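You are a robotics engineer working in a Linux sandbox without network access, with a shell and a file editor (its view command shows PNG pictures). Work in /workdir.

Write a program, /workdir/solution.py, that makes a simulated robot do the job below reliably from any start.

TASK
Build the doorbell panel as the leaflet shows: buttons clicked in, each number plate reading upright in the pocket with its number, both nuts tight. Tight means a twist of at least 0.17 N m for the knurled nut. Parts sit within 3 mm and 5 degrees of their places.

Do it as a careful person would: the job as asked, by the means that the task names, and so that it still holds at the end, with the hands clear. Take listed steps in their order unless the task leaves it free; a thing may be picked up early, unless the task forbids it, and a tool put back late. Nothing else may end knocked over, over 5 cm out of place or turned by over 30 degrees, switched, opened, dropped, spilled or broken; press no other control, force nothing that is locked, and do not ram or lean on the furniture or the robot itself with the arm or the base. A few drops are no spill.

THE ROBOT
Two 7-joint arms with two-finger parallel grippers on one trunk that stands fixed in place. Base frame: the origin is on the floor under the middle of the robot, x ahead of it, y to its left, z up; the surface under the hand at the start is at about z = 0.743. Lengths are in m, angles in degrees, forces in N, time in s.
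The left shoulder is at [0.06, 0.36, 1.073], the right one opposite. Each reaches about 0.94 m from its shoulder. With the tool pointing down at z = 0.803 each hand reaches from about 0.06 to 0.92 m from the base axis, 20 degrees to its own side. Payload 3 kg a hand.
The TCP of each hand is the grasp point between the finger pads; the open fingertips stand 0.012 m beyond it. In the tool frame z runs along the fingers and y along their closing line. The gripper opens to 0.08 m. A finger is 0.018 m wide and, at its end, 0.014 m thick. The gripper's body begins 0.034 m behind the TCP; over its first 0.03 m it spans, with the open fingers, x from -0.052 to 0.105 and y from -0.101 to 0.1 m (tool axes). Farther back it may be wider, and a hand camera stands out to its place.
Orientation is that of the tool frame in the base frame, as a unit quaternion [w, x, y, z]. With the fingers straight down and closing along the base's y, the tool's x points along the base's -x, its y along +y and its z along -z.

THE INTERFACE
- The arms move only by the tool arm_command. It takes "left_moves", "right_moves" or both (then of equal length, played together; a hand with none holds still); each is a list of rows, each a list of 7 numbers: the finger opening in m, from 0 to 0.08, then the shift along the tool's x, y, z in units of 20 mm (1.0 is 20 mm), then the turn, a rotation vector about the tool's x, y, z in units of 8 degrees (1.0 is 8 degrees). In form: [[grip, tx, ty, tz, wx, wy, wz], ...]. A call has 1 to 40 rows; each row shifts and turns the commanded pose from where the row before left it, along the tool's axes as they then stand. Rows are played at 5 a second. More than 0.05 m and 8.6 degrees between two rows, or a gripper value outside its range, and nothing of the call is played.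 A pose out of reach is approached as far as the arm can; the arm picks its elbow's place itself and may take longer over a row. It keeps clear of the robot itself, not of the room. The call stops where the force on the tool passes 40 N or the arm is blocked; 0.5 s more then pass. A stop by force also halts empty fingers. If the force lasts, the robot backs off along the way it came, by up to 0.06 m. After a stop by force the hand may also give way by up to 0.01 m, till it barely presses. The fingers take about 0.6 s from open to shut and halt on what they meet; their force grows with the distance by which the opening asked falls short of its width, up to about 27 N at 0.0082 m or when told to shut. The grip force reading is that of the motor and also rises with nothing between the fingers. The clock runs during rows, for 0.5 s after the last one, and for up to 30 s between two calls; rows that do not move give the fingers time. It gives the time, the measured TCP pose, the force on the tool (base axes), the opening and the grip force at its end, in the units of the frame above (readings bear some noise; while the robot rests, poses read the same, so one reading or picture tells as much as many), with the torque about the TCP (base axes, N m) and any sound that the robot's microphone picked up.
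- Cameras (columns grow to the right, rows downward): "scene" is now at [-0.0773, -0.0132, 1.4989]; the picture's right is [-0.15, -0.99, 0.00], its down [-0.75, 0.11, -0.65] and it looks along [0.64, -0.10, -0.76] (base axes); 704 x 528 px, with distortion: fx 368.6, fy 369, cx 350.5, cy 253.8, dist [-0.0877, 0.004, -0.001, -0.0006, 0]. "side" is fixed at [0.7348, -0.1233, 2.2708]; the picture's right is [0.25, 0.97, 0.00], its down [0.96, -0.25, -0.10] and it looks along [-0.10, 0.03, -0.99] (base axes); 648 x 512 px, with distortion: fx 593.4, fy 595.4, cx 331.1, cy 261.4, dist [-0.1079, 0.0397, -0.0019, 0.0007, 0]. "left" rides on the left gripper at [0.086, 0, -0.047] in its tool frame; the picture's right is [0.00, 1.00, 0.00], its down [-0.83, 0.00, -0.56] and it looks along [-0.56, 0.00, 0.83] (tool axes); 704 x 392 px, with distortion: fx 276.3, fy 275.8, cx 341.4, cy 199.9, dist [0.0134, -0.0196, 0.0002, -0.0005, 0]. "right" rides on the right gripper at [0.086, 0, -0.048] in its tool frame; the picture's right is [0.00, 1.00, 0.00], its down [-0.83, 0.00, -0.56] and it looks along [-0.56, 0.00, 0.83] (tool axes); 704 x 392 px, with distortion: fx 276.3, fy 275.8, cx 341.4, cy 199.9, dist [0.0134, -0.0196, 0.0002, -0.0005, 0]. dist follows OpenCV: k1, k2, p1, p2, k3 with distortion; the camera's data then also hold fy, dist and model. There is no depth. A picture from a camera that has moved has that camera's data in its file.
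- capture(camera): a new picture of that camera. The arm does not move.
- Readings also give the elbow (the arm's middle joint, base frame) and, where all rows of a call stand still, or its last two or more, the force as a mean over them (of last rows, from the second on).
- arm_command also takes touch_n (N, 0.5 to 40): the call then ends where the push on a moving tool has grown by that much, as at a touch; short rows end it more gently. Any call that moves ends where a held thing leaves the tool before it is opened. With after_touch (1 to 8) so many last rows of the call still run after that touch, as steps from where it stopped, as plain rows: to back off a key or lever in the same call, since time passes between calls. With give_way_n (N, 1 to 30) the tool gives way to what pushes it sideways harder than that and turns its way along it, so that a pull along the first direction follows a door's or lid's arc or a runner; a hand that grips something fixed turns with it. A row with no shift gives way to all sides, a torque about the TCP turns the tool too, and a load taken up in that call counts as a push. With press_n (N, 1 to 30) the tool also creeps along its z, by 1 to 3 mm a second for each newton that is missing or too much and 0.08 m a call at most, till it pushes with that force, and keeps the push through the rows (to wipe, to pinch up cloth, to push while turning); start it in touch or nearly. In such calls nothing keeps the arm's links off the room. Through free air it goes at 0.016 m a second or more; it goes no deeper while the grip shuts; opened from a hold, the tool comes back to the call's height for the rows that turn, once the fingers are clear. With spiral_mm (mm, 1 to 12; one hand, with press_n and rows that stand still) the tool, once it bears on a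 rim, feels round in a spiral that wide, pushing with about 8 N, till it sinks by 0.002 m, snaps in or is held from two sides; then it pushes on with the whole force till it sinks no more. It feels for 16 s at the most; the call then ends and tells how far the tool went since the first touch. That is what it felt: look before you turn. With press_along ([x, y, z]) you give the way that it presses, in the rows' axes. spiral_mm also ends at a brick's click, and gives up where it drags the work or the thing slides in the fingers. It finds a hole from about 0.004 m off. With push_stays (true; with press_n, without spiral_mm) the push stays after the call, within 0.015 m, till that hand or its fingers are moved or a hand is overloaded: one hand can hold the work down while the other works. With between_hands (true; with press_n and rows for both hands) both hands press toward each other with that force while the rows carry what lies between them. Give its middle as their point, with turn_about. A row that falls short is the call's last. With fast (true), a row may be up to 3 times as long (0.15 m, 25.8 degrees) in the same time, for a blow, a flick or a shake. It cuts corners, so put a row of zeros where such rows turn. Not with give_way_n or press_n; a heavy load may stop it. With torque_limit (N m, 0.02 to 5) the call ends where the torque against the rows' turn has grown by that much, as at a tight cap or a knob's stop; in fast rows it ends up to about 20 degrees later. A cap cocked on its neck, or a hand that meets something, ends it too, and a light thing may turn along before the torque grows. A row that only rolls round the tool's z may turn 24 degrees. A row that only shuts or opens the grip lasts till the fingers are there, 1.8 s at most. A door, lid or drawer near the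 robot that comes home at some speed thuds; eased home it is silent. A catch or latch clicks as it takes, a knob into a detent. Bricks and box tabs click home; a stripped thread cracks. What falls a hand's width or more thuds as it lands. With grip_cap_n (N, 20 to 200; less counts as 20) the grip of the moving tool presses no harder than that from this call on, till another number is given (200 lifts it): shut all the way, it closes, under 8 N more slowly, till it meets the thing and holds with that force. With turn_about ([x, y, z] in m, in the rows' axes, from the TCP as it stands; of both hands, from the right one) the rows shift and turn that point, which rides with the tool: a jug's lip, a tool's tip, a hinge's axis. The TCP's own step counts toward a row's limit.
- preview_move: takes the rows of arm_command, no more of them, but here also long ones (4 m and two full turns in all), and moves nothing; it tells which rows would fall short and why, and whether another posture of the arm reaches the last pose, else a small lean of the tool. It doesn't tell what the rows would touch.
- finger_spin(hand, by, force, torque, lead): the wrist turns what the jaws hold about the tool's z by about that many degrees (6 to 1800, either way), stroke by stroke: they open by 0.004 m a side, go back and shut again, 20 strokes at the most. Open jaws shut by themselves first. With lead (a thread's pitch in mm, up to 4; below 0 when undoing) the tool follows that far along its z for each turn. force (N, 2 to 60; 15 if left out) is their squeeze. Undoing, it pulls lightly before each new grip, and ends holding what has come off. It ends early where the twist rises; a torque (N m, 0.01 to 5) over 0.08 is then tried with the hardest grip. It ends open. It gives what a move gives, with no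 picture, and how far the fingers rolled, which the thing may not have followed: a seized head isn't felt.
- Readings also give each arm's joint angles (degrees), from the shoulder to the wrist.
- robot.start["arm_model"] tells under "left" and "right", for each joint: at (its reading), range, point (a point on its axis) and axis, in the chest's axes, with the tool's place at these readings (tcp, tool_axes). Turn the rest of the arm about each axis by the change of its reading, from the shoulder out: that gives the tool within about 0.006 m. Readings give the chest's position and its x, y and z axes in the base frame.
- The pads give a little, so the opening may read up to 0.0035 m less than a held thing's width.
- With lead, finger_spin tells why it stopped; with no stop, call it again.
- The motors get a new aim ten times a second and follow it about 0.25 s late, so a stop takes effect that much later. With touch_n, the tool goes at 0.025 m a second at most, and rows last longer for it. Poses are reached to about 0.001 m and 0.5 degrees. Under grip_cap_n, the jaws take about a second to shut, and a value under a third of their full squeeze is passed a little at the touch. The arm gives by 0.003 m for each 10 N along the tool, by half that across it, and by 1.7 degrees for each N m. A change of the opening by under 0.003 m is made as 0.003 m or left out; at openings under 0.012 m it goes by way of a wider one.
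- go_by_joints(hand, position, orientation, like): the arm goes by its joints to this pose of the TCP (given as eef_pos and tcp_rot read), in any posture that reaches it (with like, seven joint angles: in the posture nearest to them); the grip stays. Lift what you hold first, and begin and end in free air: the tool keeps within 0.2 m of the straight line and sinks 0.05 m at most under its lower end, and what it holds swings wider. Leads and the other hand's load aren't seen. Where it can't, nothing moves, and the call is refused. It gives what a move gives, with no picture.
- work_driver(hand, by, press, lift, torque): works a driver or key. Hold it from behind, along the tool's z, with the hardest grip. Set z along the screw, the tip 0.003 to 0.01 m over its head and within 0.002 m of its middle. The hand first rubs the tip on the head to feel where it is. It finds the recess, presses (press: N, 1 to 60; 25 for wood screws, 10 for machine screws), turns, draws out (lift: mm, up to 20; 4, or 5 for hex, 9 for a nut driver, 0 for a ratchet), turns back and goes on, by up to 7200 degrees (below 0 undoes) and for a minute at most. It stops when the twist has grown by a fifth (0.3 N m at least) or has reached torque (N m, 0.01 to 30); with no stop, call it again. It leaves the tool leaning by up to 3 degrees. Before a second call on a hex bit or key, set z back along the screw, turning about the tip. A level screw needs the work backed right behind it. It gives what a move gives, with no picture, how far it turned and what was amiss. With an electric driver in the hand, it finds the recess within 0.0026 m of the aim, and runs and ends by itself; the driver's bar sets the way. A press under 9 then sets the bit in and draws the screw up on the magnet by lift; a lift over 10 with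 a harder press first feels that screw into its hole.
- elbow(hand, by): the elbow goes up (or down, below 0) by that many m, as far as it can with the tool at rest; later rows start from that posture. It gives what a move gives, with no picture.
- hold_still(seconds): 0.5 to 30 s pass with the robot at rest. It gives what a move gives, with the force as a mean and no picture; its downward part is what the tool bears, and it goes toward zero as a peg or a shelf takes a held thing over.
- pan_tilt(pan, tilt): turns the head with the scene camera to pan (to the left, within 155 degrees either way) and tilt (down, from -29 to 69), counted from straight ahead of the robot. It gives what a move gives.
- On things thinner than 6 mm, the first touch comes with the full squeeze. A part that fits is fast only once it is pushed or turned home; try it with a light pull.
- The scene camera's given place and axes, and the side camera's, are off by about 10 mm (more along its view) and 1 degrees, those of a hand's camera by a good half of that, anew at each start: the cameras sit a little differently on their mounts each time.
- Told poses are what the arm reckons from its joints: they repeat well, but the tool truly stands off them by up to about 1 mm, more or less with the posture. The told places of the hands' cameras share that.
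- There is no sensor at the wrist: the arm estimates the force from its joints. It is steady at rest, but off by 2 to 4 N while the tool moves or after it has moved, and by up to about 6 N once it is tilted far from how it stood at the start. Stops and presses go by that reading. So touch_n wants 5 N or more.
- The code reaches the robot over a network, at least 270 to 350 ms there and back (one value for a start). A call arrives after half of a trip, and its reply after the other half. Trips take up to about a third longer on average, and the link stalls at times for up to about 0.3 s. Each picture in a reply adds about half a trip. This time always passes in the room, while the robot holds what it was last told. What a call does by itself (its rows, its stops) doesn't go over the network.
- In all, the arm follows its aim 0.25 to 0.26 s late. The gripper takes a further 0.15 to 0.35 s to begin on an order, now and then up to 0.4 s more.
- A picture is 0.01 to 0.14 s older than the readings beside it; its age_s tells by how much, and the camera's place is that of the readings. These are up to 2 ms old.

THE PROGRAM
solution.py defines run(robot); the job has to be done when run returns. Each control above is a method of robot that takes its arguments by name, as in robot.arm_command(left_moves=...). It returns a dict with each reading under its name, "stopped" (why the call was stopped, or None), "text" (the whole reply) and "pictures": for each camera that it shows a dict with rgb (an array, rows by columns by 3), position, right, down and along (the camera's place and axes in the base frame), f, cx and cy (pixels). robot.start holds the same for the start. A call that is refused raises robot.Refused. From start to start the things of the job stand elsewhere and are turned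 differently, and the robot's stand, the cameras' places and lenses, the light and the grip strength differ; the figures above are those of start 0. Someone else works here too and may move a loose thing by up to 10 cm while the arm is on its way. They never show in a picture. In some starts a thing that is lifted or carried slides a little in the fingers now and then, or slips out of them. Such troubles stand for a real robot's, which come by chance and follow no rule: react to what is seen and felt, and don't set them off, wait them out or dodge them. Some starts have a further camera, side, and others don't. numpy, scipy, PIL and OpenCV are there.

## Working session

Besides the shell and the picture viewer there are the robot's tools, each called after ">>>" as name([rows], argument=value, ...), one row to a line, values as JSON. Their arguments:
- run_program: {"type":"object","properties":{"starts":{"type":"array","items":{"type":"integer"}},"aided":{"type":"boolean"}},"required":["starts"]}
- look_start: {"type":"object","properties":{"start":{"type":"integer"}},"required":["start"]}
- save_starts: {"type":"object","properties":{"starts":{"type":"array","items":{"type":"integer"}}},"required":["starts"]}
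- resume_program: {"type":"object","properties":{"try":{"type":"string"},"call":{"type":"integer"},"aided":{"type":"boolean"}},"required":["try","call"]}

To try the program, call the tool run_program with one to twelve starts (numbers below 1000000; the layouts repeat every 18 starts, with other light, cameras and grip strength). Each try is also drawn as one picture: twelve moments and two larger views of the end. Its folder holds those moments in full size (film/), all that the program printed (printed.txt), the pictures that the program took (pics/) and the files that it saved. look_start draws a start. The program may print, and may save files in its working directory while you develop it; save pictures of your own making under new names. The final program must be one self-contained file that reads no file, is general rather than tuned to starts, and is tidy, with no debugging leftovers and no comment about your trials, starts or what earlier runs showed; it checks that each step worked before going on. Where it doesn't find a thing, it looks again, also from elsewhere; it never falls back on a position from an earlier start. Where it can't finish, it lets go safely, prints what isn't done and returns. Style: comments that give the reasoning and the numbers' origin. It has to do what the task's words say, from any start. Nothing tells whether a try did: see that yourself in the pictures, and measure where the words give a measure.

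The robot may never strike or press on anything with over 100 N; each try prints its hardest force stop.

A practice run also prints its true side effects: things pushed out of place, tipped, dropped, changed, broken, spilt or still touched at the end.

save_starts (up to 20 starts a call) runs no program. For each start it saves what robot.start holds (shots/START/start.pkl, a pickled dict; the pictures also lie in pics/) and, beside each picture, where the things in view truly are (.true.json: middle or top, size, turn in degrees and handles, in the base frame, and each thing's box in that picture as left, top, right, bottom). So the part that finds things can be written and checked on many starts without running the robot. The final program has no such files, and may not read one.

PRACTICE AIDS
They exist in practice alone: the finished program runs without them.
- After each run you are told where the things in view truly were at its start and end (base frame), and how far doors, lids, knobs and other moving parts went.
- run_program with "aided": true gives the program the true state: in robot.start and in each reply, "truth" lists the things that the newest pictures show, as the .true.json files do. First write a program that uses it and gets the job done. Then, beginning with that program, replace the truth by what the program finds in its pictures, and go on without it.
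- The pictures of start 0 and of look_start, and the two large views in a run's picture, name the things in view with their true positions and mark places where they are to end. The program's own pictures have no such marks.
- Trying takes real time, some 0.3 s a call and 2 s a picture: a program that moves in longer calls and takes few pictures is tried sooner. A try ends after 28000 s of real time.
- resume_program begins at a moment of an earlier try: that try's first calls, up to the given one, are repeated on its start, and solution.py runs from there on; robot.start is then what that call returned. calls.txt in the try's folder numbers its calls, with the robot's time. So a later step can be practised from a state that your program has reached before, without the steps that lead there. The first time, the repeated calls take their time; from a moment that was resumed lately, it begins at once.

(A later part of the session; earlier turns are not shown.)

```bash
cd /workdir && ls -la . src dev runs tmp | head -120 && cat src/10_geometry.py
```

```text
.:
total 40
drwxr-xr-x  9 agent agent 4096 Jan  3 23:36 .
drwxr-xr-x 22 root  root  4096 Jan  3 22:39 ..
drwxr-xr-x  2 agent agent 4096 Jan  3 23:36 dev
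drwxr-xr-x  2 agent agent 4096 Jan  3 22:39 pics
drwxr-xr-x  7 agent agent 4096 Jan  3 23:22 runs
drwxr-xr-x 95 agent agent 4096 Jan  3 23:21 shots
-rw-r--r--  1 agent agent 3926 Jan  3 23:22 solution.py
drwxr-xr-x  2 agent agent 4096 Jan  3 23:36 src
drwxr-xr-x  3 agent agent 4096 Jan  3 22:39 start0
drwxr-xr-x  2 agent agent 4096 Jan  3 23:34 tmp

dev:
total 52
drwxr-xr-x 2 agent agent 4096 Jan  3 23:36 .
drwxr-xr-x 9 agent agent 4096 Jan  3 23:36 ..
-rw-r--r-- 1 agent agent 3601 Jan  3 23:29 ba.py
-rw-r--r-- 1 agent agent 2140 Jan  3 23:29 ba2.py
-rw-r--r-- 1 agent agent 3607 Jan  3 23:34 ba_lin.py
-rw-r--r-- 1 agent agent 1937 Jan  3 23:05 base0.py
-rw-r--r-- 1 agent agent 1286 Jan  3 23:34 fing.py
-rw-r--r-- 1 agent agent  811 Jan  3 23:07 mont.py
-rw-r--r-- 1 agent agent 1957 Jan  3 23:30 room.py
-rw-r--r-- 1 agent agent 1979 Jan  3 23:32 room2.py
-rw-r--r-- 1 agent agent 1114 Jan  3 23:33 room3.py
-rw-r--r-- 1 agent agent 1246 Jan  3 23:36 t_panel.py
-rw-r--r-- 1 agent agent 1382 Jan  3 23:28 vis0.py

runs:
total 28
drwxr-xr-x 7 agent agent 4096 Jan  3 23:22 .
drwxr-xr-x 9 agent agent 4096 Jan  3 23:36 ..
drwxr-xr-x 3 agent agent 4096 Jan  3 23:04 002_start1
drwxr-xr-x 4 agent agent 4096 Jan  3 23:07 003_start0
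drwxr-xr-x 4 agent agent 4096 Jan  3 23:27 008_start0
drwxr-xr-x 4 agent agent 4096 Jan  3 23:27 008_start36
drwxr-xr-x 4 agent agent 4096 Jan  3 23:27 008_start54

src:
total 36
drwxr-xr-x 2 agent agent  4096 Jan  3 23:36 .
drwxr-xr-x 9 agent agent  4096 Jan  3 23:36 ..
-rw-r--r-- 1 agent agent  5857 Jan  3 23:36 10_geometry.py
-rw-r--r-- 1 agent agent 10945 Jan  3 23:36 20_view.py
-rw-r--r-- 1 agent agent  7859 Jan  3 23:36 40_arm.py

tmp:
total 18964
drwxr-xr-x 2 agent agent    4096 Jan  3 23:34 .
drwxr-xr-x 9 agent agent    4096 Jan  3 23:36 ..
-rw-r--r-- 1 agent agent 2326719 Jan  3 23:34 a.png
-rw-r--r-- 1 agent agent 1423649 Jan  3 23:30 b.png
-rw-r--r-- 1 agent agent    1883 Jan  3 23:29 ba.pkl
-rw-r--r-- 1 agent agent    1883 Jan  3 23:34 ba_lin.pkl
-rw-r--r-- 1 agent agent 2523939 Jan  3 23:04 scene0.png
-rw-r--r-- 1 agent agent 2540902 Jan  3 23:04 scene1.png
-rw-r--r-- 1 agent agent 2765681 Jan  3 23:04 scene2.png
-rw-r--r-- 1 agent agent 2585260 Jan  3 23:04 side0.png
-rw-r--r-- 1 agent agent 2639236 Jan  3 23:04 side1.png
-rw-r--r-- 1 agent agent 2575699 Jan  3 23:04 side2.png
"""Builds the doorbell panel in the leaflet's order: speaker, eight buttons, number
plates 1-4 and 5-8, face plate, two knurled nuts.

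The back panel is fixed to the bench, so everything is planned in its frame: the origin
is the middle of its top, x runs to the right as its digits read, y away from the
reader, z up. The panel also serves as the target on which each hand camera is
calibrated. Parts are found by fitting their edges to the hand cameras' pictures. A part
that can't go straight to its place (tipped over, or out of the placing arm's reach) is
first set down on the mat, as often as it takes to right it.

Lengths are in m, angles in degrees, forces in N, unless a name or comment says otherwise.
"""
import itertools

import cv2
import numpy as np
from scipy.optimize import least_squares
from scipy.spatial.transform import Rotation

MM = 0.001
X, Y, Z = np.eye(3)

# ---- The kit and the bench, measured by triangulation in calibrated hand pictures. ----
PANEL_HALF = np.array([140, 80]) * MM
ROWS = np.array([54, 18, -18, -54]) * MM
SOCKETS = np.array([[x * MM, y] for x in (-46, 47) for y in ROWS])
POCKETS = np.array([[x * MM, y] for x in (-8, 85) for y in ROWS])  # numbered 1 to 8
SPEAKER_WELL = np.array([-88, 38]) * MM
STUDS = np.array([[-120, -38], [126, 0]]) * MM
STUD_TOP = 22 * MM
FLOOR = -6 * MM  # of sockets, pockets and the well
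MAT_Z, BENCH_Z = -30 * MM, -39 * MM
MAT = np.array([[-0.440, -0.210], [0.420, 0.130]])  # lower and upper corner
TAPE = np.array([[-0.310, 0.130], [0.190, 0.170]])
BENCH = np.array([[-0.600, -0.240], [0.780, 0.520]])
# Centroid of each printed digit from the middle of its pocket.
DIGIT_OFFSETS = np.array([[-0.27, -0.62], [-0.04, -0.20], [0.38, -0.06], [0.33, -0.21],
                          [-0.18, 0.18], [-0.45, -0.13], [-0.11, 1.62], [-0.22, 0.04]]) * MM
DIGITS = np.c_[POCKETS + DIGIT_OFFSETS, np.full(8, -5.5 * MM)]
# The bench's height is told as about 0.743 m; this only seeds the search for the panel.
PANEL_HEIGHT_GUESS = 0.743 - BENCH_Z

# ---- The gripper, from the robot's description. ----
TIP = 12 * MM  # fingertips beyond the TCP
FINGER_HALF_WIDTH, FINGER_THICKNESS = 9 * MM, 14 * MM
OPEN = 80 * MM


class Trouble(Exception):
    """A step didn't work out; the caller looks again and retries."""


# ======================================================================================
# Poses: 4 x 4 matrices, singly or stacked
# ======================================================================================

def pose(place=(0, 0, 0), axes=np.eye(3)):
    place, axes = np.asarray(place, float), np.asarray(axes, float)
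    result = np.zeros(np.broadcast_shapes(place.shape[:-1], axes.shape[:-2]) + (4, 4))
    result[..., :3, :3], result[..., :3, 3], result[..., 3, 3] = axes, place, 1
    return result


def shift(x=0.0, y=0.0, z=0.0):
    return pose(np.stack(np.broadcast_arrays(x, y, z), -1))


def turn(axis, degrees):
    vector = np.radians(degrees)[..., None] * np.asarray(axis, float)
    matrix = Rotation.from_rotvec(vector.reshape(-1, 3)).as_matrix()
    return pose(axes=matrix.reshape(vector.shape + (3,)))


def inverse(frame):
    axes = np.swapaxes(frame[..., :3, :3], -1, -2)
    return pose(-(axes @ frame[..., :3, 3:])[..., 0], axes)


def rotated(frame, vectors):
    return np.asarray(vectors) @ np.swapaxes(frame[..., :3, :3], -1, -2)


def placed(frame, points):
    """Points (n x 3) given in the frame, in the frame's parent."""
    return rotated(frame, points) + frame[..., None, :3, 3]


def rotation_vector(frame):
    """In radians."""
    matrix = frame[..., :3, :3]
    return Rotation.from_matrix(matrix.reshape(-1, 3, 3)).as_rotvec().reshape(matrix.shape[:-1])


def difference(start, end):
    """Shift and rotation vector (radians), both in the parent's axes, from start to end."""
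    return np.concatenate([end[..., :3, 3] - start[..., :3, 3],
                           rotation_vector(end @ inverse(start))], -1)


def nudged(frame, step):
    """The frame shifted and turned about its own origin: the reverse of difference()."""
    spin = turn(step[..., 3:], np.degrees(1.0))
    return pose(frame[..., :3, 3] + step[..., :3], (spin @ frame)[..., :3, :3])


def length(vectors):
    return np.sqrt(np.einsum("...i,...i", vectors, vectors))


def unit(vectors):
    return vectors / (length(vectors)[..., None] + 1e-12)


def apart(a, b):
    """Distance and angle between two poses."""
    step = difference(a, b)
    return length(step[..., :3]), np.degrees(length(step[..., 3:]))


def angle_between(a, b):
    return np.degrees(np.arccos(np.clip(np.sum(unit(a) * unit(b), -1), -1, 1)))


def wrapped(degrees):
    return (degrees + 180) % 360 - 180


# Fingers straight down, closing along the panel's x, the camera on the reader's side.
DOWN = pose(axes=np.array([-Y, -X, -Z]).T)


def aim(place, yaw=0.0, pitch=0.0, roll=0.0):
    """A tool pose. Pitch turns about the closing line and raises the camera."""
    return pose(place) @ turn(Z, yaw) @ DOWN @ turn(Y, pitch) @ turn(X, roll)


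def grid(*values):
    """Every combination of the values, as one flat array for each."""
    return [v.ravel() for v in np.meshgrid(*values, indexing="ij")]


def inside(points, corners, margin=0.0):
    x, y = points[..., 0], points[..., 1]
    return ((x >= corners[0][0] - margin) & (x <= corners[1][0] + margin)
            & (y >= corners[0][1] - margin) & (y <= corners[1][1] + margin))


def box_distance(points, low, high):
    """Signed distance from a box that is aligned with the axes."""
    excess = np.maximum(np.asarray(low) - points, points - np.asarray(high))
    deepest = np.maximum(np.maximum(excess[..., 0], excess[..., 1]), excess[..., 2])
    return length(np.maximum(excess, 0)) + np.minimum(deepest, 0)


def box_corners(low, high):
    return np.array(list(itertools.product(*zip(low, high))))
```

```bash
cd /workdir && cat src/20_view.py && cat src/40_arm.py
```

```text
# ======================================================================================
# Pictures
# ======================================================================================

def sample(image, pixels, interpolation=cv2.INTER_LINEAR):
    """The image's values at an array of pixel positions of any shape."""
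    flat = pixels.reshape(-1, 2).astype(np.float32)
    count = len(flat)
    block = np.zeros((count // 1024 + 1, 1024, 2), np.float32)  # remap limits each side
    block.reshape(-1, 2)[:count] = flat
    values = cv2.remap(image, block, None, interpolation, borderMode=cv2.BORDER_CONSTANT)
    return values.reshape(-1, *image.shape[2:])[:count].reshape(pixels.shape[:-1] + image.shape[2:])


def plane(low, high, step, z=0.0):
    """A level raster of points: rows run along y, columns along x."""
    x, y = np.meshgrid(np.arange(low[0], high[0] + step / 2, step),
                       np.arange(low[1], high[1] + step / 2, step))
    return np.stack([x, y, np.full_like(x, z)], -1)


def finger_blocks(gap):
    """Corners (tool frame) of each finger's pad and of the slanted stem behind it."""
    pad = [(0, TIP), (FINGER_THICKNESS, TIP), (0, -7 * MM), (FINGER_THICKNESS, -7 * MM)]
    stem = [(9 * MM, -5 * MM), (16 * MM, -5 * MM), (16 * MM, -24 * MM), (27 * MM, -24 * MM)]
    return [np.array([[x, side * (gap / 2 + y), z] for y, z in outline
                      for x in (-FINGER_HALF_WIDTH, FINGER_HALF_WIDTH)])
            for side in (-1, 1) for outline in (pad, stem)]


class View:
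    """One picture and the camera that took it."""

    def __init__(self, picture):
        self.rgb = np.asarray(picture["rgb"], np.uint8)
        axes = np.array([picture["right"], picture["down"], picture["along"]]).T
        self.told = pose(picture["position"], Rotation.from_matrix(axes).as_matrix())
        self.camera = self.told
        self.focal = np.array([picture["f"], picture.get("fy", picture["f"])])
        self.centre = np.array([picture["cx"], picture["cy"]]) - 0.5  # told from the corner
        self.zoom = 1.0
        self.distortion = np.array(picture.get("dist", np.zeros(5)), float)
        self.tool = self.joints = self.gap = None  # known for a hand's picture
        self._usable = self._slopes = None

    @property
    def eye(self):
        return self.camera[:3, 3]

    def project(self, points):
        local = (points - self.eye) @ self.camera[:3, :3]
        depth = np.maximum(local[..., 2], 1e-4)
        x, y = local[..., 0] / depth, local[..., 1] / depth
        # The lens model folds back beyond the picture's corners, so it is frozen there.
        r2 = np.minimum(x * x + y * y, 2.6)
        k1, k2, p1, p2, k3 = self.distortion
        gain = 1 + r2 * (k1 + r2 * (k2 + r2 * k3)) + np.clip(2 * (p1 * y + p2 * x), -0.1, 0.1)
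        return (np.stack([x * gain + p2 * r2, y * gain + p1 * r2], -1)
                * (self.focal * self.zoom) + self.centre)

    def rays(self, pixels):
        wanted = (pixels - self.centre) / (self.focal * self.zoom)
        flat = cv2.undistortPoints(wanted.reshape(-1, 1, 2), np.eye(3), self.distortion)
        flat = flat.reshape(pixels.shape)
        return unit(rotated(self.camera, np.concatenate([flat, np.ones_like(flat[..., :1])], -1)))

    def on_level(self, rays, z):
        """Where the rays meet the level z."""
        return self.eye + rays * ((z - self.eye[2]) / np.minimum(rays[..., 2], -1e-3))[..., None]

    @property
    def usable(self):
        """Mask of the pixels that show neither the border nor the hand's own fingers."""
        if self._usable is None:
            self._usable = np.zeros(self.rgb.shape[:2], np.uint8)
            self._usable[3:-3, 3:-3] = 1
            if self.tool is not None:
                for block in finger_blocks(self.gap):
                    self.paint(self._usable, placed(self.tool, block), 0, margin=3)
        return self._usable

    def paint(self, mask, points, value, margin=0):
        """Fills the outline of a convex body in a mask."""
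        pixels = np.clip(self.project(points), -3000, 3000)
        hull = cv2.convexHull(np.round(pixels).astype(np.int32))
        cv2.fillConvexPoly(mask, hull, value)
        if margin:
            cv2.polylines(mask, [hull], True, value, 2 * margin)

    def sees(self, points):
        return sample(self.usable, self.project(points), cv2.INTER_NEAREST) > 0

    def colours(self, points):
        return sample(self.rgb, self.project(points)).astype(np.float32)

    @property
    def slopes(self):
        """Gradients of log colour across and down, which don't depend on the light."""
        if self._slopes is None:
            logs = np.log(cv2.GaussianBlur(self.rgb.astype(np.float32), (0, 0), 0.8) + 20)
            self._slopes = [cv2.Sobel(logs, cv2.CV_32F, dx, 1 - dx, scale=1 / 8) for dx in (1, 0)]
        return self._slopes

    def across(self, points, tangents):
        """Pixels of points on edges, and the unit normals of those edges in the picture."""
        pixels = self.project(points)
        along = unit(self.project(points + 0.2 * MM * tangents) - pixels)
        return pixels, np.stack([-along[..., 1], along[..., 0]], -1)

    def contrast(self, pixels, normals):
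        """The colour gradient along the normals, less what runs across them."""
        gx, gy = (sample(g, pixels) for g in self.slopes)
        nx, ny = normals[..., :1].astype(np.float32), normals[..., 1:].astype(np.float32)
        return np.maximum(length(gx * nx + gy * ny) - length(gx * ny - gy * nx), 0)

    def snap(self, pixels, normals, reach):
        """Moves expected edge pixels along their normals onto the nearest strong edge.

        Returns the new pixels and their contrast.
        """
        steps = np.arange(-reach - 0.5, reach + 0.6, 0.5)
        line = pixels[:, None] + steps[:, None] * normals[:, None]
        strength = self.contrast(line, normals[:, None])
        peaks = (strength[:, 1:-1] >= strength[:, :-2]) & (strength[:, 1:-1] > strength[:, 2:])
        strength, steps = strength[:, 1:-1] * peaks, steps[1:-1]
        best = np.argmax(np.sqrt(strength) * np.exp(-(steps / reach) ** 2), 1)
        # The lens blurs in linear light: only there is the steepest point the true edge.
        near = steps[best][:, None] + np.arange(-2.0, 2.1, 0.25)
        line = pixels[:, None] + near[..., None] * normals[:, None]
        light = sample(self.rgb.astype(np.float32), line, cv2.INTER_CUBIC) ** 2
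        slope = length(light[:, 2:] - light[:, :-2])
        weight = np.maximum(slope - 0.7 * slope.max(1, keepdims=True), 0) + 1e-6
        offset = np.sum(weight * near[:, 1:-1], 1) / weight.sum(1)
        return pixels + offset[:, None] * normals, strength[np.arange(len(best)), best]


# ======================================================================================
# Finding the back panel, and calibrating a hand on it
# ======================================================================================

PANEL_RIM = 20 * MM  # of mat around the panel that is part of its template


def panel_template(step):
    """Brightness and greenness of the empty panel, seen from above."""
    points = plane(-PANEL_HALF - PANEL_RIM, PANEL_HALF + PANEL_RIM, step)
    on_mat = ~inside(points, [-PANEL_HALF, PANEL_HALF])
    bright = 0.45 * on_mat + 0.45 * (length(points[..., :2] - SPEAKER_WELL) < 23 * MM)
    for pocket, socket in zip(POCKETS, SOCKETS):
        for half, gain in (((23 * MM, 11 * MM), 0.4), ((4 * MM, 7 * MM), 0.45)):
            bright += gain * inside(points, [pocket - half, pocket + half])
        bright += 0.5 * (length(points[..., :2] - socket) < 4 * MM)
    return cv2.GaussianBlur(np.dstack([bright, 0.45 * on_mat]).astype(np.float32), (0, 0), 1)


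def match_panel(view, frame, reach, yaws, step):
    """Best match of the panel's template within reach of the frame's origin: score, pose."""
    template = panel_template(step)
    points = placed(frame, plane((-reach, -reach), (reach, reach), step))
    seen = view.sees(points)
    if not seen.any():
        return 0.0, frame
    logs = np.log(view.colours(points) + 10)
    green = np.clip(2 * logs[..., 1] - logs[..., 0] - logs[..., 2], 0, 0.6)
    picture = np.dstack([logs.mean(2), green])
    blank = np.median(picture[seen], 0)
    picture[~seen] = blank
    middle = (len(picture) - 1) / 2
    best = 0.0, frame
    for yaw in yaws:
        spin = cv2.getRotationMatrix2D((middle, middle), float(yaw), 1)
        level = cv2.warpAffine(picture, spin, picture.shape[:2], borderValue=blank.tolist())
        scores = cv2.matchTemplate(level, template, cv2.TM_CCOEFF_NORMED)
        # A blank area correlates with anything, so half the template's contrast is asked.
        power = cv2.matchTemplate(level, template, cv2.TM_CCOEFF)
        scores[power < 0.4 * template.var((0, 1)).sum() * template[..., 0].size] = 0
        _, score, _, corner = cv2.minMaxLoc(scores)
        if score > best[0]:
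            x, y = (np.array(corner) - middle) * step + PANEL_HALF + PANEL_RIM
            best = score, frame @ turn(Z, yaw) @ shift(x, y)
    return best


def find_digits(view, panel):
    """Numbers and pixels of the centroids of the pockets' digits that the view shows."""
    window = plane((-9 * MM, -10 * MM), (9 * MM, 10 * MM), 0.25 * MM)
    numbers, pixels = [], []
    for number, centre in enumerate(DIGITS):
        for _ in range(4):
            points = placed(panel, centre + window)
            grey = view.colours(points).min(2)
            dark, light = np.percentile(grey, [35, 97])
            ink = np.clip(2 * (grey - dark) / (light - dark + 1e-6) - 0.5, 0, 1) + 1e-9
            centre = centre + np.tensordot(ink, window, 2) / ink.sum()
        cut_off = max(ink[[0, -1]].max(), ink[:, [0, -1]].max()) > 0.3
        # The pocket's rim hides part of a digit that is seen too much aslant.
        sight = rotated(inverse(panel), view.eye - points[0, 0])
        steep = abs(sight[0]) < 2.5 * sight[2] and abs(sight[1]) < 0.75 * sight[2]
        if light > 1.3 * dark and steep and not cut_off and view.sees(points).all():
            numbers.append(number)
            pixels.append(view.project(placed(panel, centre[None]))[0])
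    return numbers, np.reshape(pixels, (-1, 2))


def find_outline(view, panel):
    """Points on the panel's top edges that stand against the mat: points, pixels, normals."""
    share = np.linspace(-0.9, 0.9, 8)
    outward = np.repeat([X, -X, Y, -Y], len(share), 0)
    tangents = np.cross(Z, outward)
    points = (outward + np.tile(share, 4)[:, None] * tangents) * [*PANEL_HALF, 0]
    there = placed(panel, points)
    pixels, normals = view.across(there, rotated(panel, tangents))
    pixels, contrast = view.snap(pixels, normals, 4)
    wall_hidden = np.sum((view.eye - there) * rotated(panel, outward), 1) < -10 * MM
    good = view.sees(there) & wall_hidden & (contrast > 0.04)
    return points[good], pixels[good], normals[good]


# ======================================================================================
# The room and the arms
# ======================================================================================

# Furniture as boxes (low corner, high corner). The walls and the letter boxes (with their
# knobs) stand 8 mm and more proud of where the pictures put them.
FURNITURE = [
    ((*BENCH[0], BENCH_Z - 0.06), (*BENCH[1], BENCH_Z)),
    ((*MAT[0], BENCH_Z - 0.01), (*MAT[1], MAT_Z)),
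    ((*-PANEL_HALF, MAT_Z - 0.01), (*PANEL_HALF, 0.0)),
    ((0.565, -0.340, 0.135), (1.0, 0.230, 0.750)),  # letter boxes
    ((0.546, 0.045, 0.180), (1.0, 0.090, 0.620)),  # their two columns of knobs
    ((0.546, -0.222, 0.180), (1.0, -0.177, 0.620)),
    ((0.740, -2.0, -1.0), (1.5, 1.0, 2.0)),  # right wall
    ((-1.5, -2.0, -1.0), (-0.610, 1.0, 2.0)),  # left wall
    ((-1.5, -2.0, -1.0), (-0.585, -0.290, 2.0)),  # its door frame
    ((-1.5, -0.600, 0.200), (-0.540, -0.360, 0.360)),  # the door's handle
    ((-1.5, -0.290, 0.420), (-0.570, 0.100, 0.800)),  # switches on the left wall
    ((-1.0, 0.180, 0.580), (1.0, 1.0, 2.0)),  # shelf
] + [((*stud - 3 * MM, -0.01), (*stud + 3 * MM, STUD_TOP)) for stud in STUDS]

LEAFLET_SIZE = np.array([0.400, 0.290])
LEAFLET_LEAN = 20  # back from upright


class Room:
    """What the arms must keep clear of, apart from the parts."""

    def __init__(self):
        # Till it has been seen, the leaflet is taken to fill all the space behind the tape.
        self.leaflet = None

    def clearance(self, points):
        nearest = np.full(points.shape[:-1], 1.0)
        flat = points.reshape(-1, 3)
        first, last = flat.min(0) - 0.15, flat.max(0) + 0.15
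        for low, high in FURNITURE:
            if np.all(last > low) and np.all(first < high):
                nearest = np.minimum(nearest, box_distance(points, low, high))
        width, height = LEAFLET_SIZE
        frame, half = self.leaflet, width / 2 + 10 * MM
        if frame is None:
            frame, half = shift(y=TAPE[1, 1]) @ turn(X, -LEAFLET_LEAN), 0.35
        local = placed(inverse(frame), points)
        return np.minimum(nearest, box_distance(local, (-half, -8 * MM, -0.05),
                                                (half, 0.15, height + 10 * MM)))


def finger_points(gap):
    """Points (tool frame) on the pads and the lower stems, close enough to catch a stud."""
    x, y, z = grid(np.linspace(-1, 1, 4) * FINGER_HALF_WIDTH,
                   np.linspace(0, FINGER_THICKNESS, 3), [TIP, 3 * MM, -6 * MM])
    stem_x, back = grid(np.linspace(-1, 1, 3) * 10 * MM, [0.4, 1.0])
    x, z = np.r_[x, stem_x], np.r_[z, -6 * MM - 22 * MM * back]
    y = np.r_[y, 16 * MM + 12 * MM * back] + gap / 2
    return np.r_[np.c_[x, y, z], np.c_[x, -y, z]]


def hand_spheres():
    """Spheres (x, y, z, radius in the tool frame) that cover gripper, camera and wrist."""
    body = [(x, y, z, 0.014) for x in (-0.020, 0.020) for y in np.linspace(-0.09, 0.09, 9)
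            for z in (-0.046, -0.072, -0.098)]
    bulge = [(-0.043, y, -0.043, 0.012) for y in np.linspace(-0.09, 0.09, 7)]
    camera = [(x, y, z, 0.012) for x in (0.075, 0.097) for y in (-0.012, 0.012)
              for z in (-0.042, -0.066)] + [(0.060, 0, -0.085, 0.018)]
    wrist = [(0, 0, z, 0.050) for z in (-0.135, -0.170, -0.207, -0.245)]
    return np.array(body + bulge + camera + wrist + [(-0.060, 0, -0.125, 0.032)])


HAND_SPHERES = hand_spheres()


class Kinematics:
    """One arm's joints, after the robot's own description of them. Base frame."""

    LIMIT_MARGIN = np.array([8, 6, 8, 28, 8, 8, 10])  # the elbow is straight at 27 degrees

    def __init__(self, start, side):
        model = start["arm_model"][side]
        chest = pose(start["chest position"], np.array(start["chest axes"]).T)
        self.at, self.range = np.array(model["at"]), np.array(model["range"])
        self.points = placed(chest, model["point"])
        self.axes = unit(rotated(chest, model["axis"]))
        tool_axes = Rotation.from_matrix(np.array(model["tool_axes"]).T).as_matrix()
        self.tool = chest @ pose(model["tcp"], tool_axes)
        self.twists = np.zeros((7, 4, 4))
        self.twists[:, :3, :3] = np.cross(np.eye(3), self.axes[:, None])
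        self.twists[:, :3, 3] = np.cross(self.points, self.axes)
        # Spheres on the links: the joint they follow, the centre, the radius. The forearm
        # meets the wrist 0.08 m to one side; both sides are covered.
        upper, elbow, wrist = self.points[2], self.points[3], self.points[4]
        inward = self.axes[5] * (1 if side == "right" else -1)
        self.links = ([(2, upper, 0.07), (4, wrist, 0.058), (4, wrist + 0.08 * inward, 0.055)]
                      + [(3, elbow + s * self.axes[3], 0.065) for s in (-0.055, 0.055)]
                      + [(4, wrist + s * (elbow - wrist) + 0.04 * inward, 0.075) for s in (0.3, 0.6)])

    def chain(self, joints):
        """How each link has moved from the described posture: 7 poses for each posture."""
        angles = np.radians(joints - self.at)[..., None, None]
        steps = np.eye(4) + np.sin(angles) * self.twists + (1 - np.cos(angles)) * (self.twists @ self.twists)
        for i in range(1, 7):
            steps[..., i, :, :] = steps[..., i - 1, :, :] @ steps[..., i, :, :]
        return steps

    def forward(self, joints):
        """The tool's pose and its Jacobian (6 x 7, for radians)."""
        chain = self.chain(joints)
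        tool = chain[..., 6, :, :] @ self.tool
        axes = np.einsum("...jab,jb->...ja", chain[..., :3, :3], self.axes)
        points = np.einsum("...jab,jb->...ja", chain[..., :3, :3], self.points) + chain[..., :3, 3]
        levers = np.cross(axes, tool[..., None, :3, 3] - points)
        return tool, np.swapaxes(np.concatenate([levers, axes], -1), -1, -2)

    def solve(self, goals):
        """Joint angles with the elbow up for a stack of tool poses, and which are in reach."""
        out = goals[:, :3, 3] - 0.2 * goals[:, :3, 2] - self.points[0]
        joints = np.tile([0.0, 10, 0, 115, 0, 55, 0], (len(goals), 1))
        joints[:, 0] = np.degrees(np.arctan2(out[:, 1], out[:, 0])) * self.axes[0, 2]
        local = inverse(self.forward(joints)[0]) @ goals
        roll = np.arctan2(local[:, 1, 0] - local[:, 0, 1], local[:, 0, 0] + local[:, 1, 1])
        joints[:, 6] = np.degrees(roll) * np.sign(self.axes[6] @ self.tool[:3, 2])
        moving = [0, 1, 3, 4, 5, 6]  # the third joint stays at zero, which keeps the elbow up
        for _ in range(14):
            tool, jacobian = self.forward(joints)
            spin = 0.5 * np.cross(tool[:, :3, :3], goals[:, :3, :3], axis=1).sum(2)
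            error = np.concatenate([goals[:, :3, 3] - tool[:, :3, 3], spin], 1)
            across = np.swapaxes(jacobian[:, :, moving], 1, 2)
            normal = across @ jacobian[:, :, moving] + 2e-4 * np.eye(6)
            step = np.degrees(np.linalg.solve(normal, across @ error[..., None])[..., 0])
            joints[:, moving] += step / np.maximum(1, np.abs(step).max(1, keepdims=True) / 25)
        middle = self.range.mean(1)
        joints = middle + wrapped(joints - middle)
        margin = np.minimum(joints - self.range[:, 0] - self.LIMIT_MARGIN,
                            self.range[:, 1] - joints - np.minimum(self.LIMIT_MARGIN, 10))
        return joints, (length(error) < 1e-3) & (margin.min(1) > 0)

    def spheres(self, joints):
        """Centres and radii of spheres that cover the arm and the hand without its fingers."""
        chain = self.chain(joints)
        links = [placed(chain[..., joint, :, :], centre[None]) for joint, centre, _ in self.links]
        hand = placed(chain[..., 6, :, :] @ self.tool, HAND_SPHERES[:, :3])
        return (np.concatenate(links + [hand], -2),
                np.r_[[radius for _, _, radius in self.links], HAND_SPHERES[:, 3]])
```

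```bash
cd /workdir && cat dev/base0.py dev/vis0.py dev/mont.py dev/room2.py && cat solution.py | tail -80
```

```text
import numpy as np, cv2, time, pickle, os
from scipy.spatial.transform import Rotation as Rot

def quat_R(q): return Rot.from_quat([q[1],q[2],q[3],q[0]]).as_matrix()
def Rz(d): return Rot.from_euler('z',d,degrees=True).as_matrix()
def Ry(d): return Rot.from_euler('y',d,degrees=True).as_matrix()
def Rx(d): return Rot.from_euler('x',d,degrees=True).as_matrix()
DOWN=np.diag([-1.,1,-1])
class Arm:
    def __init__(s,robot,name):
        s.r=robot; s.n=name; s.last=robot.start; s.grip=robot.start[name+'_finger_gap']; s.grip=min(.08,s.grip)
        s.p=np.array(robot.start[name+'_eef_pos']); s.R=quat_R(robot.start[name+'_tcp_rot'])
    def rows(s,p,R,step=0.04,ang=8):
        p=np.array(p,float)
        rv=Rot.from_matrix(s.R.T@R).as_rotvec()
        n=int(max(1,np.ceil(np.linalg.norm(p-s.p)/step),np.ceil(np.degrees(np.linalg.norm(rv))/ang)))
        rows=[];Rc=s.R
        for i in range(n):
            rows.append([s.grip,*(Rc.T@(p-s.p)/n/0.02),*(np.degrees(rv)/n/8)])
            Rc=Rc@Rot.from_rotvec(rv/n).as_matrix()
        return [[float(x) for x in r] for r in rows]
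    def go(s,p=None,R=None,grip=None,step=0.04,still=0,**k):
        if grip is not None: s.grip=grip
        if p is None: p=s.p
        if R is None: R=s.R
        rows=s.rows(p,R,step)+[[s.grip,0,0,0,0,0,0]]*still
        for i in range(0,len(rows),40):
            o=s.r.arm_command(**{s.n+'_moves':rows[i:i+40]},**k)
            if o['stopped']: break
        s.last=o
        s.p=np.array(p,float); s.R=R
        if o['stopped']: s.sync()
        print(s.n,'go',np.round(p,4),'->',o[s.n+'_eef_pos'],'F',o[s.n+'_force'],'gap',o[s.n+'_finger_gap'],o['stopped'],list(o.get('pictures',{})),'rot err',np.degrees(Rot.from_matrix(R.T@quat_R(o[s.n+'_tcp_rot'])).as_rotvec()).round(2))
        return o
    def sync(s):
        s.p=np.array(s.last[s.n+'_eef_pos']); s.R=quat_R(s.last[s.n+'_tcp_rot'])
    def look(s):
        return s.r.capture(camera=s.n)
import numpy as np, cv2, json, glob
from scipy.spatial.transform import Rotation as Rot
class Cam:
        s.path=path
        d=json.load(open(path.replace('.png','.json'))); s.d=d
        s.rgb=cv2.imread(path)[:,:,::-1].copy()
        s.p0=np.array(d['position']); s.R0=Rot.from_matrix(np.array([d['right'],d['down'],d['along']]).T).as_matrix()
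        s.f=np.array([d['f'],d.get('fy',d['f'])]); s.c=np.array([d['cx'],d['cy']]); s.k=np.array(d.get('dist',[0]*5))
        s.fix(np.zeros(6))
    def fix(s,x):
        s.p=s.p0+s.R0@x[:3]; s.R=s.R0@Rot.from_rotvec(x[3:6]).as_matrix(); return s
    def proj(s,X):
        q=(np.asarray(X)-s.p)@s.R
        z=np.maximum(q[...,2],1e-4); x=q[...,0]/z;y=q[...,1]/z; r2=x*x+y*y
        k1,k2,p1,p2,k3=s.k; g=1+r2*(k1+r2*(k2+r2*k3))
        u=np.stack([x*g+2*p1*x*y+p2*(r2+2*x*x), y*g+p1*(r2+2*y*y)+2*p2*x*y],-1)*s.f+s.c
        u[r2>2.5]=-1000
        return u
    def ortho(s,origin,yaw,xr,yr,res):
        xs=np.arange(xr[0],xr[1]+1e-9,res); ys=np.arange(yr[1],yr[0]-1e-9,-res)
        X,Y=np.meshgrid(xs,ys); c,sn=np.cos(yaw),np.sin(yaw)
        P=np.stack([origin[0]+c*X-sn*Y,origin[1]+sn*X+c*Y,origin[2]+0*X],-1)
        u=s.proj(P).astype(np.float32)
        return cv2.remap(s.rgb,u[...,0],u[...,1],cv2.INTER_CUBIC)
def save(n,im): cv2.imwrite(f'/workdir/tmp/{n}.png',im[:,:,::-1] if im.ndim==3 else im)
import sys,cv2,numpy as np
# usage: mont.py out cols scale rot files...
out,cols,sc,rot=sys.argv[1],int(sys.argv[2]),float(sys.argv[3]),int(sys.argv[4])
ims=[]
for f in sys.argv[5:]:
    im=cv2.imread(f)
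    if rot: im=im[::-1,::-1]
    im=cv2.resize(im,None,fx=sc,fy=sc,interpolation=cv2.INTER_CUBIC if sc>1 else cv2.INTER_AREA)
    t='/'.join(f.split('/')[-3:]).replace('pics/','').replace('.png','').replace('runs/','')
    cv2.putText(im,t,(3,12),0,0.42,(0,0,0),3);cv2.putText(im,t,(3,12),0,0.42,(0,255,255),1)
    ims.append(im)
h=max(i.shape[0] for i in ims);w=max(i.shape[1] for i in ims)
ims=[cv2.copyMakeBorder(i,0,h-i.shape[0],0,w-i.shape[1],0) for i in ims]
while len(ims)%cols: ims.append(np.zeros_like(ims[0]))
cv2.imwrite(out,np.vstack([np.hstack(ims[i:i+cols]) for i in range(0,len(ims),cols)]))
from vis0 import *
import os
MAT={0:(0.556,-0.098,-5),1:(.58,.01,5.9),2:(.547,.064,4.4),3:(.652,-.079,-7.1),6:(.632,.056,5.3),7:(.6,-.018,-3),8:(.596,.048,.5),9:(.688,.193,6.5),10:(.617,.026,6.7),11:(.533,-.037,-5.1),12:(.574,.038,-2.2),14:(.56,.163,6.2),15:(.689,.113,-.4),16:(.619,.117,4.8),17:(.551,.016,2.7)}
def frame(s):
    T=[t for c in('side','scene','left') for t in json.load(open(f'/workdir/shots/{s}/pics/000_{c}.true.json'))['things'] if t['name']=='face plate'][0]
    if s%18==0: return np.array([.6114,-.1104,T['foot_top_z'][0]+.03]),Rot.from_euler('z',-94.9,degrees=True).as_matrix()
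    R=Rot.from_euler('z',T['yaw'],degrees=True).as_matrix()
    return np.array([*T['centre'][:2],T['foot_top_z'][0]])+R@[.300,.102,.03],R
if __name__=='__main__':
  cams=[]
  for s in sorted(map(int,os.listdir('/workdir/shots'))):
    o,R=frame(s)
    for c in('side','scene','right','left'): cams.append((c,Cam(f'/workdir/shots/{s}/pics/000_{c}.png'),o,R))
  def plane(P,sel):
    acc=[]
    for n,c,o,R in cams:
        if not sel(n,(c.p-o)@R): continue
        u=c.proj(P@R.T+o).astype(np.float32); im=cv2.remap(c.rgb,u[...,0],u[...,1],cv2.INTER_LINEAR).astype(np.float16); im[im.sum(2)==0]=np.nan
        if np.isfinite(im).mean()>0.1: acc.append(im)
    return np.nan_to_num(np.nanmedian(np.array(acc),0)).astype(np.uint8)
  import warnings; warnings.simplefilter('ignore')
  t=[]
  Y,Z=np.meshgrid(np.arange(.6,-.9,-.004),np.arange(.9,-.1,-.004))
  for x in(.58,.60,.62,.70,-.60,-.62,-.64,-.68):
    im=plane(np.stack([x+0*Y,Y,Z],-1),lambda n,p:p[0]*np.sign(x)<0.35)
    im=cv2.resize(im,None,fx=1.3,fy=1.3); im=np.clip(im*1.5,0,255).astype(np.uint8)
    for k in range(15): cv2.putText(im,'|%.1f'%(.6-k*.1),(int(k*32.5),im.shape[0]-4),0,.3,(255,255,0))
    for k in range(10): cv2.putText(im,'_%.1f'%(.9-k*.1),(0,int(k*32.5)),0,.3,(255,255,0))
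    cv2.putText(im,str(x),(60,20),0,.6,(255,255,0)); t.append(im)
  save('a',np.vstack([np.hstack(t[:4]),np.hstack(t[4:])]))
import numpy as np, cv2, time, pickle, os
from scipy.spatial.transform import Rotation as Rot

def quat_R(q): return Rot.from_quat([q[1],q[2],q[3],q[0]]).as_matrix()
def Rz(d): return Rot.from_euler('z',d,degrees=True).as_matrix()
def Ry(d): return Rot.from_euler('y',d,degrees=True).as_matrix()
def Rx(d): return Rot.from_euler('x',d,degrees=True).as_matrix()
DOWN=np.diag([-1.,1,-1])
class Arm:
    def __init__(s,robot,name):
        s.r=robot; s.n=name; s.last=robot.start; s.grip=robot.start[name+'_finger_gap']; s.grip=min(.08,s.grip)
        s.p=np.array(robot.start[name+'_eef_pos']); s.R=quat_R(robot.start[name+'_tcp_rot'])
    def rows(s,p,R,step=0.04,ang=8):
        p=np.array(p,float)
        rv=Rot.from_matrix(s.R.T@R).as_rotvec()
        n=int(max(1,np.ceil(np.linalg.norm(p-s.p)/step),np.ceil(np.degrees(np.linalg.norm(rv))/ang)))
        rows=[];Rc=s.R
        for i in range(n):
            rows.append([s.grip,*(Rc.T@(p-s.p)/n/0.02),*(np.degrees(rv)/n/8)])
            Rc=Rc@Rot.from_rotvec(rv/n).as_matrix()
        return [[float(x) for x in r] for r in rows]
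    def go(s,p=None,R=None,grip=None,step=0.04,still=0,**k):
        if grip is not None: s.grip=grip
        if p is None: p=s.p
        if R is None: R=s.R
        rows=s.rows(p,R,step)+[[s.grip,0,0,0,0,0,0]]*still
        for i in range(0,len(rows),40):
            o=s.r.arm_command(**{s.n+'_moves':rows[i:i+40]},**k)
            if o['stopped']: break
        s.last=o
        s.p=np.array(p,float); s.R=R
        if o['stopped']: s.sync()
        print(s.n,'go',np.round(p,4),'->',o[s.n+'_eef_pos'],'F',o[s.n+'_force'],'gap',o[s.n+'_finger_gap'],o['stopped'],list(o.get('pictures',{})),'rot err',np.degrees(Rot.from_matrix(R.T@quat_R(o[s.n+'_tcp_rot'])).as_rotvec()).round(2))
        return o
    def sync(s):
        s.p=np.array(s.last[s.n+'_eef_pos']); s.R=quat_R(s.last[s.n+'_tcp_rot'])
    def look(s):
        return s.r.capture(camera=s.n)
def campose(target,dist,yaw,pitch,roll=0):
    R=Rz(yaw)@Rx(roll)@Ry(pitch)@DOWN
    c=np.array(target)-dist*R@np.array([-0.42,0,0.907])
    return c-R@np.array([0.086,0,-0.047]),R
def run(robot):
    L=Arm(robot,'left'); R=Arm(robot,'right')
    t0=time.time()
    L.go([0.45,0.35,1.0],DOWN)
    P=[0.612,-0.09,0.785]
    views=[(0.2,0,25,0),(0.14,0,10,0),(0.28,0,0,0),(0.18,60,20,0),(0.18,-60,20,0),(0.17,0,20,25),(0.17,0,20,-25),(0.18,0,-15,0),(0.18,0,45,0),(0.15,90,0,0),(0.15,-90,0,0)]
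    for v in views:
        R.go(*campose(P,*v),still=1); R.look()
    print('real',time.time()-t0,R.last['time_s'])
    R.go([0.47,-0.09,0.82],DOWN)
    for g in (0.08,0.046,0.02,0.0):
        R.go(grip=g,still=3); R.look()
    # touch the mat and the panel
    for xy,z in (((0.47,-0.09),0.78),((0.59,0.0),0.82),((0.5,-0.65),0.77)):
        R.go([*R.p[:2],0.84]); R.go([*xy,0.84]); R.go([*xy,z],still=2)
        o=R.go([*xy,z-0.03],step=0.001,touch_n=6); print(o['text'][:400].split('time_s')[0],[ (k,o[k]) for k in o if k not in robot.start and k!='text'])
        o=robot.hold_still(seconds=1); print(o['right_eef_pos'],o['right_force'])
        o=robot.arm_command(right_moves=[[0,0,0,0,0,0,0]]*2); print(o['right_eef_pos'],o['right_force'])
        for i in range(3):
            o=robot.arm_command(right_moves=[[0,0,0,-0.025,0,0,0],[0]*7,[0]*7]); print(o['right_eef_pos'],o['right_force'])
        R.last=o;R.sync()
    # push the panel
    R.go([*R.p[:2],0.84]); R.go([0.50,-0.2,0.84]); R.go([0.50,-0.2,0.778]); R.look()
    o=R.go([0.54,-0.2,0.778],step=0.002,touch_n=25); R.look()
    R.go([0.49,-0.2,0.85]); R.go(*campose(P,*views[0]),grip=0.08); R.look()
    R.go([0.45,-0.4,1.0],DOWN)
    for v in views[:9]:
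        L.go(*campose(P,*v),still=1); L.look()
    F=[0.518,0.21,0.755]
    for v in [(0.2,0,25,0),(0.17,60,20,0),(0.17,-60,20,0),(0.17,0,-15,0),(0.17,0,20,35),(0.17,0,20,-35)]:
        L.go(*campose(F,*v),still=1); L.look()
    print('real',time.time()-t0,L.last['time_s'])
```

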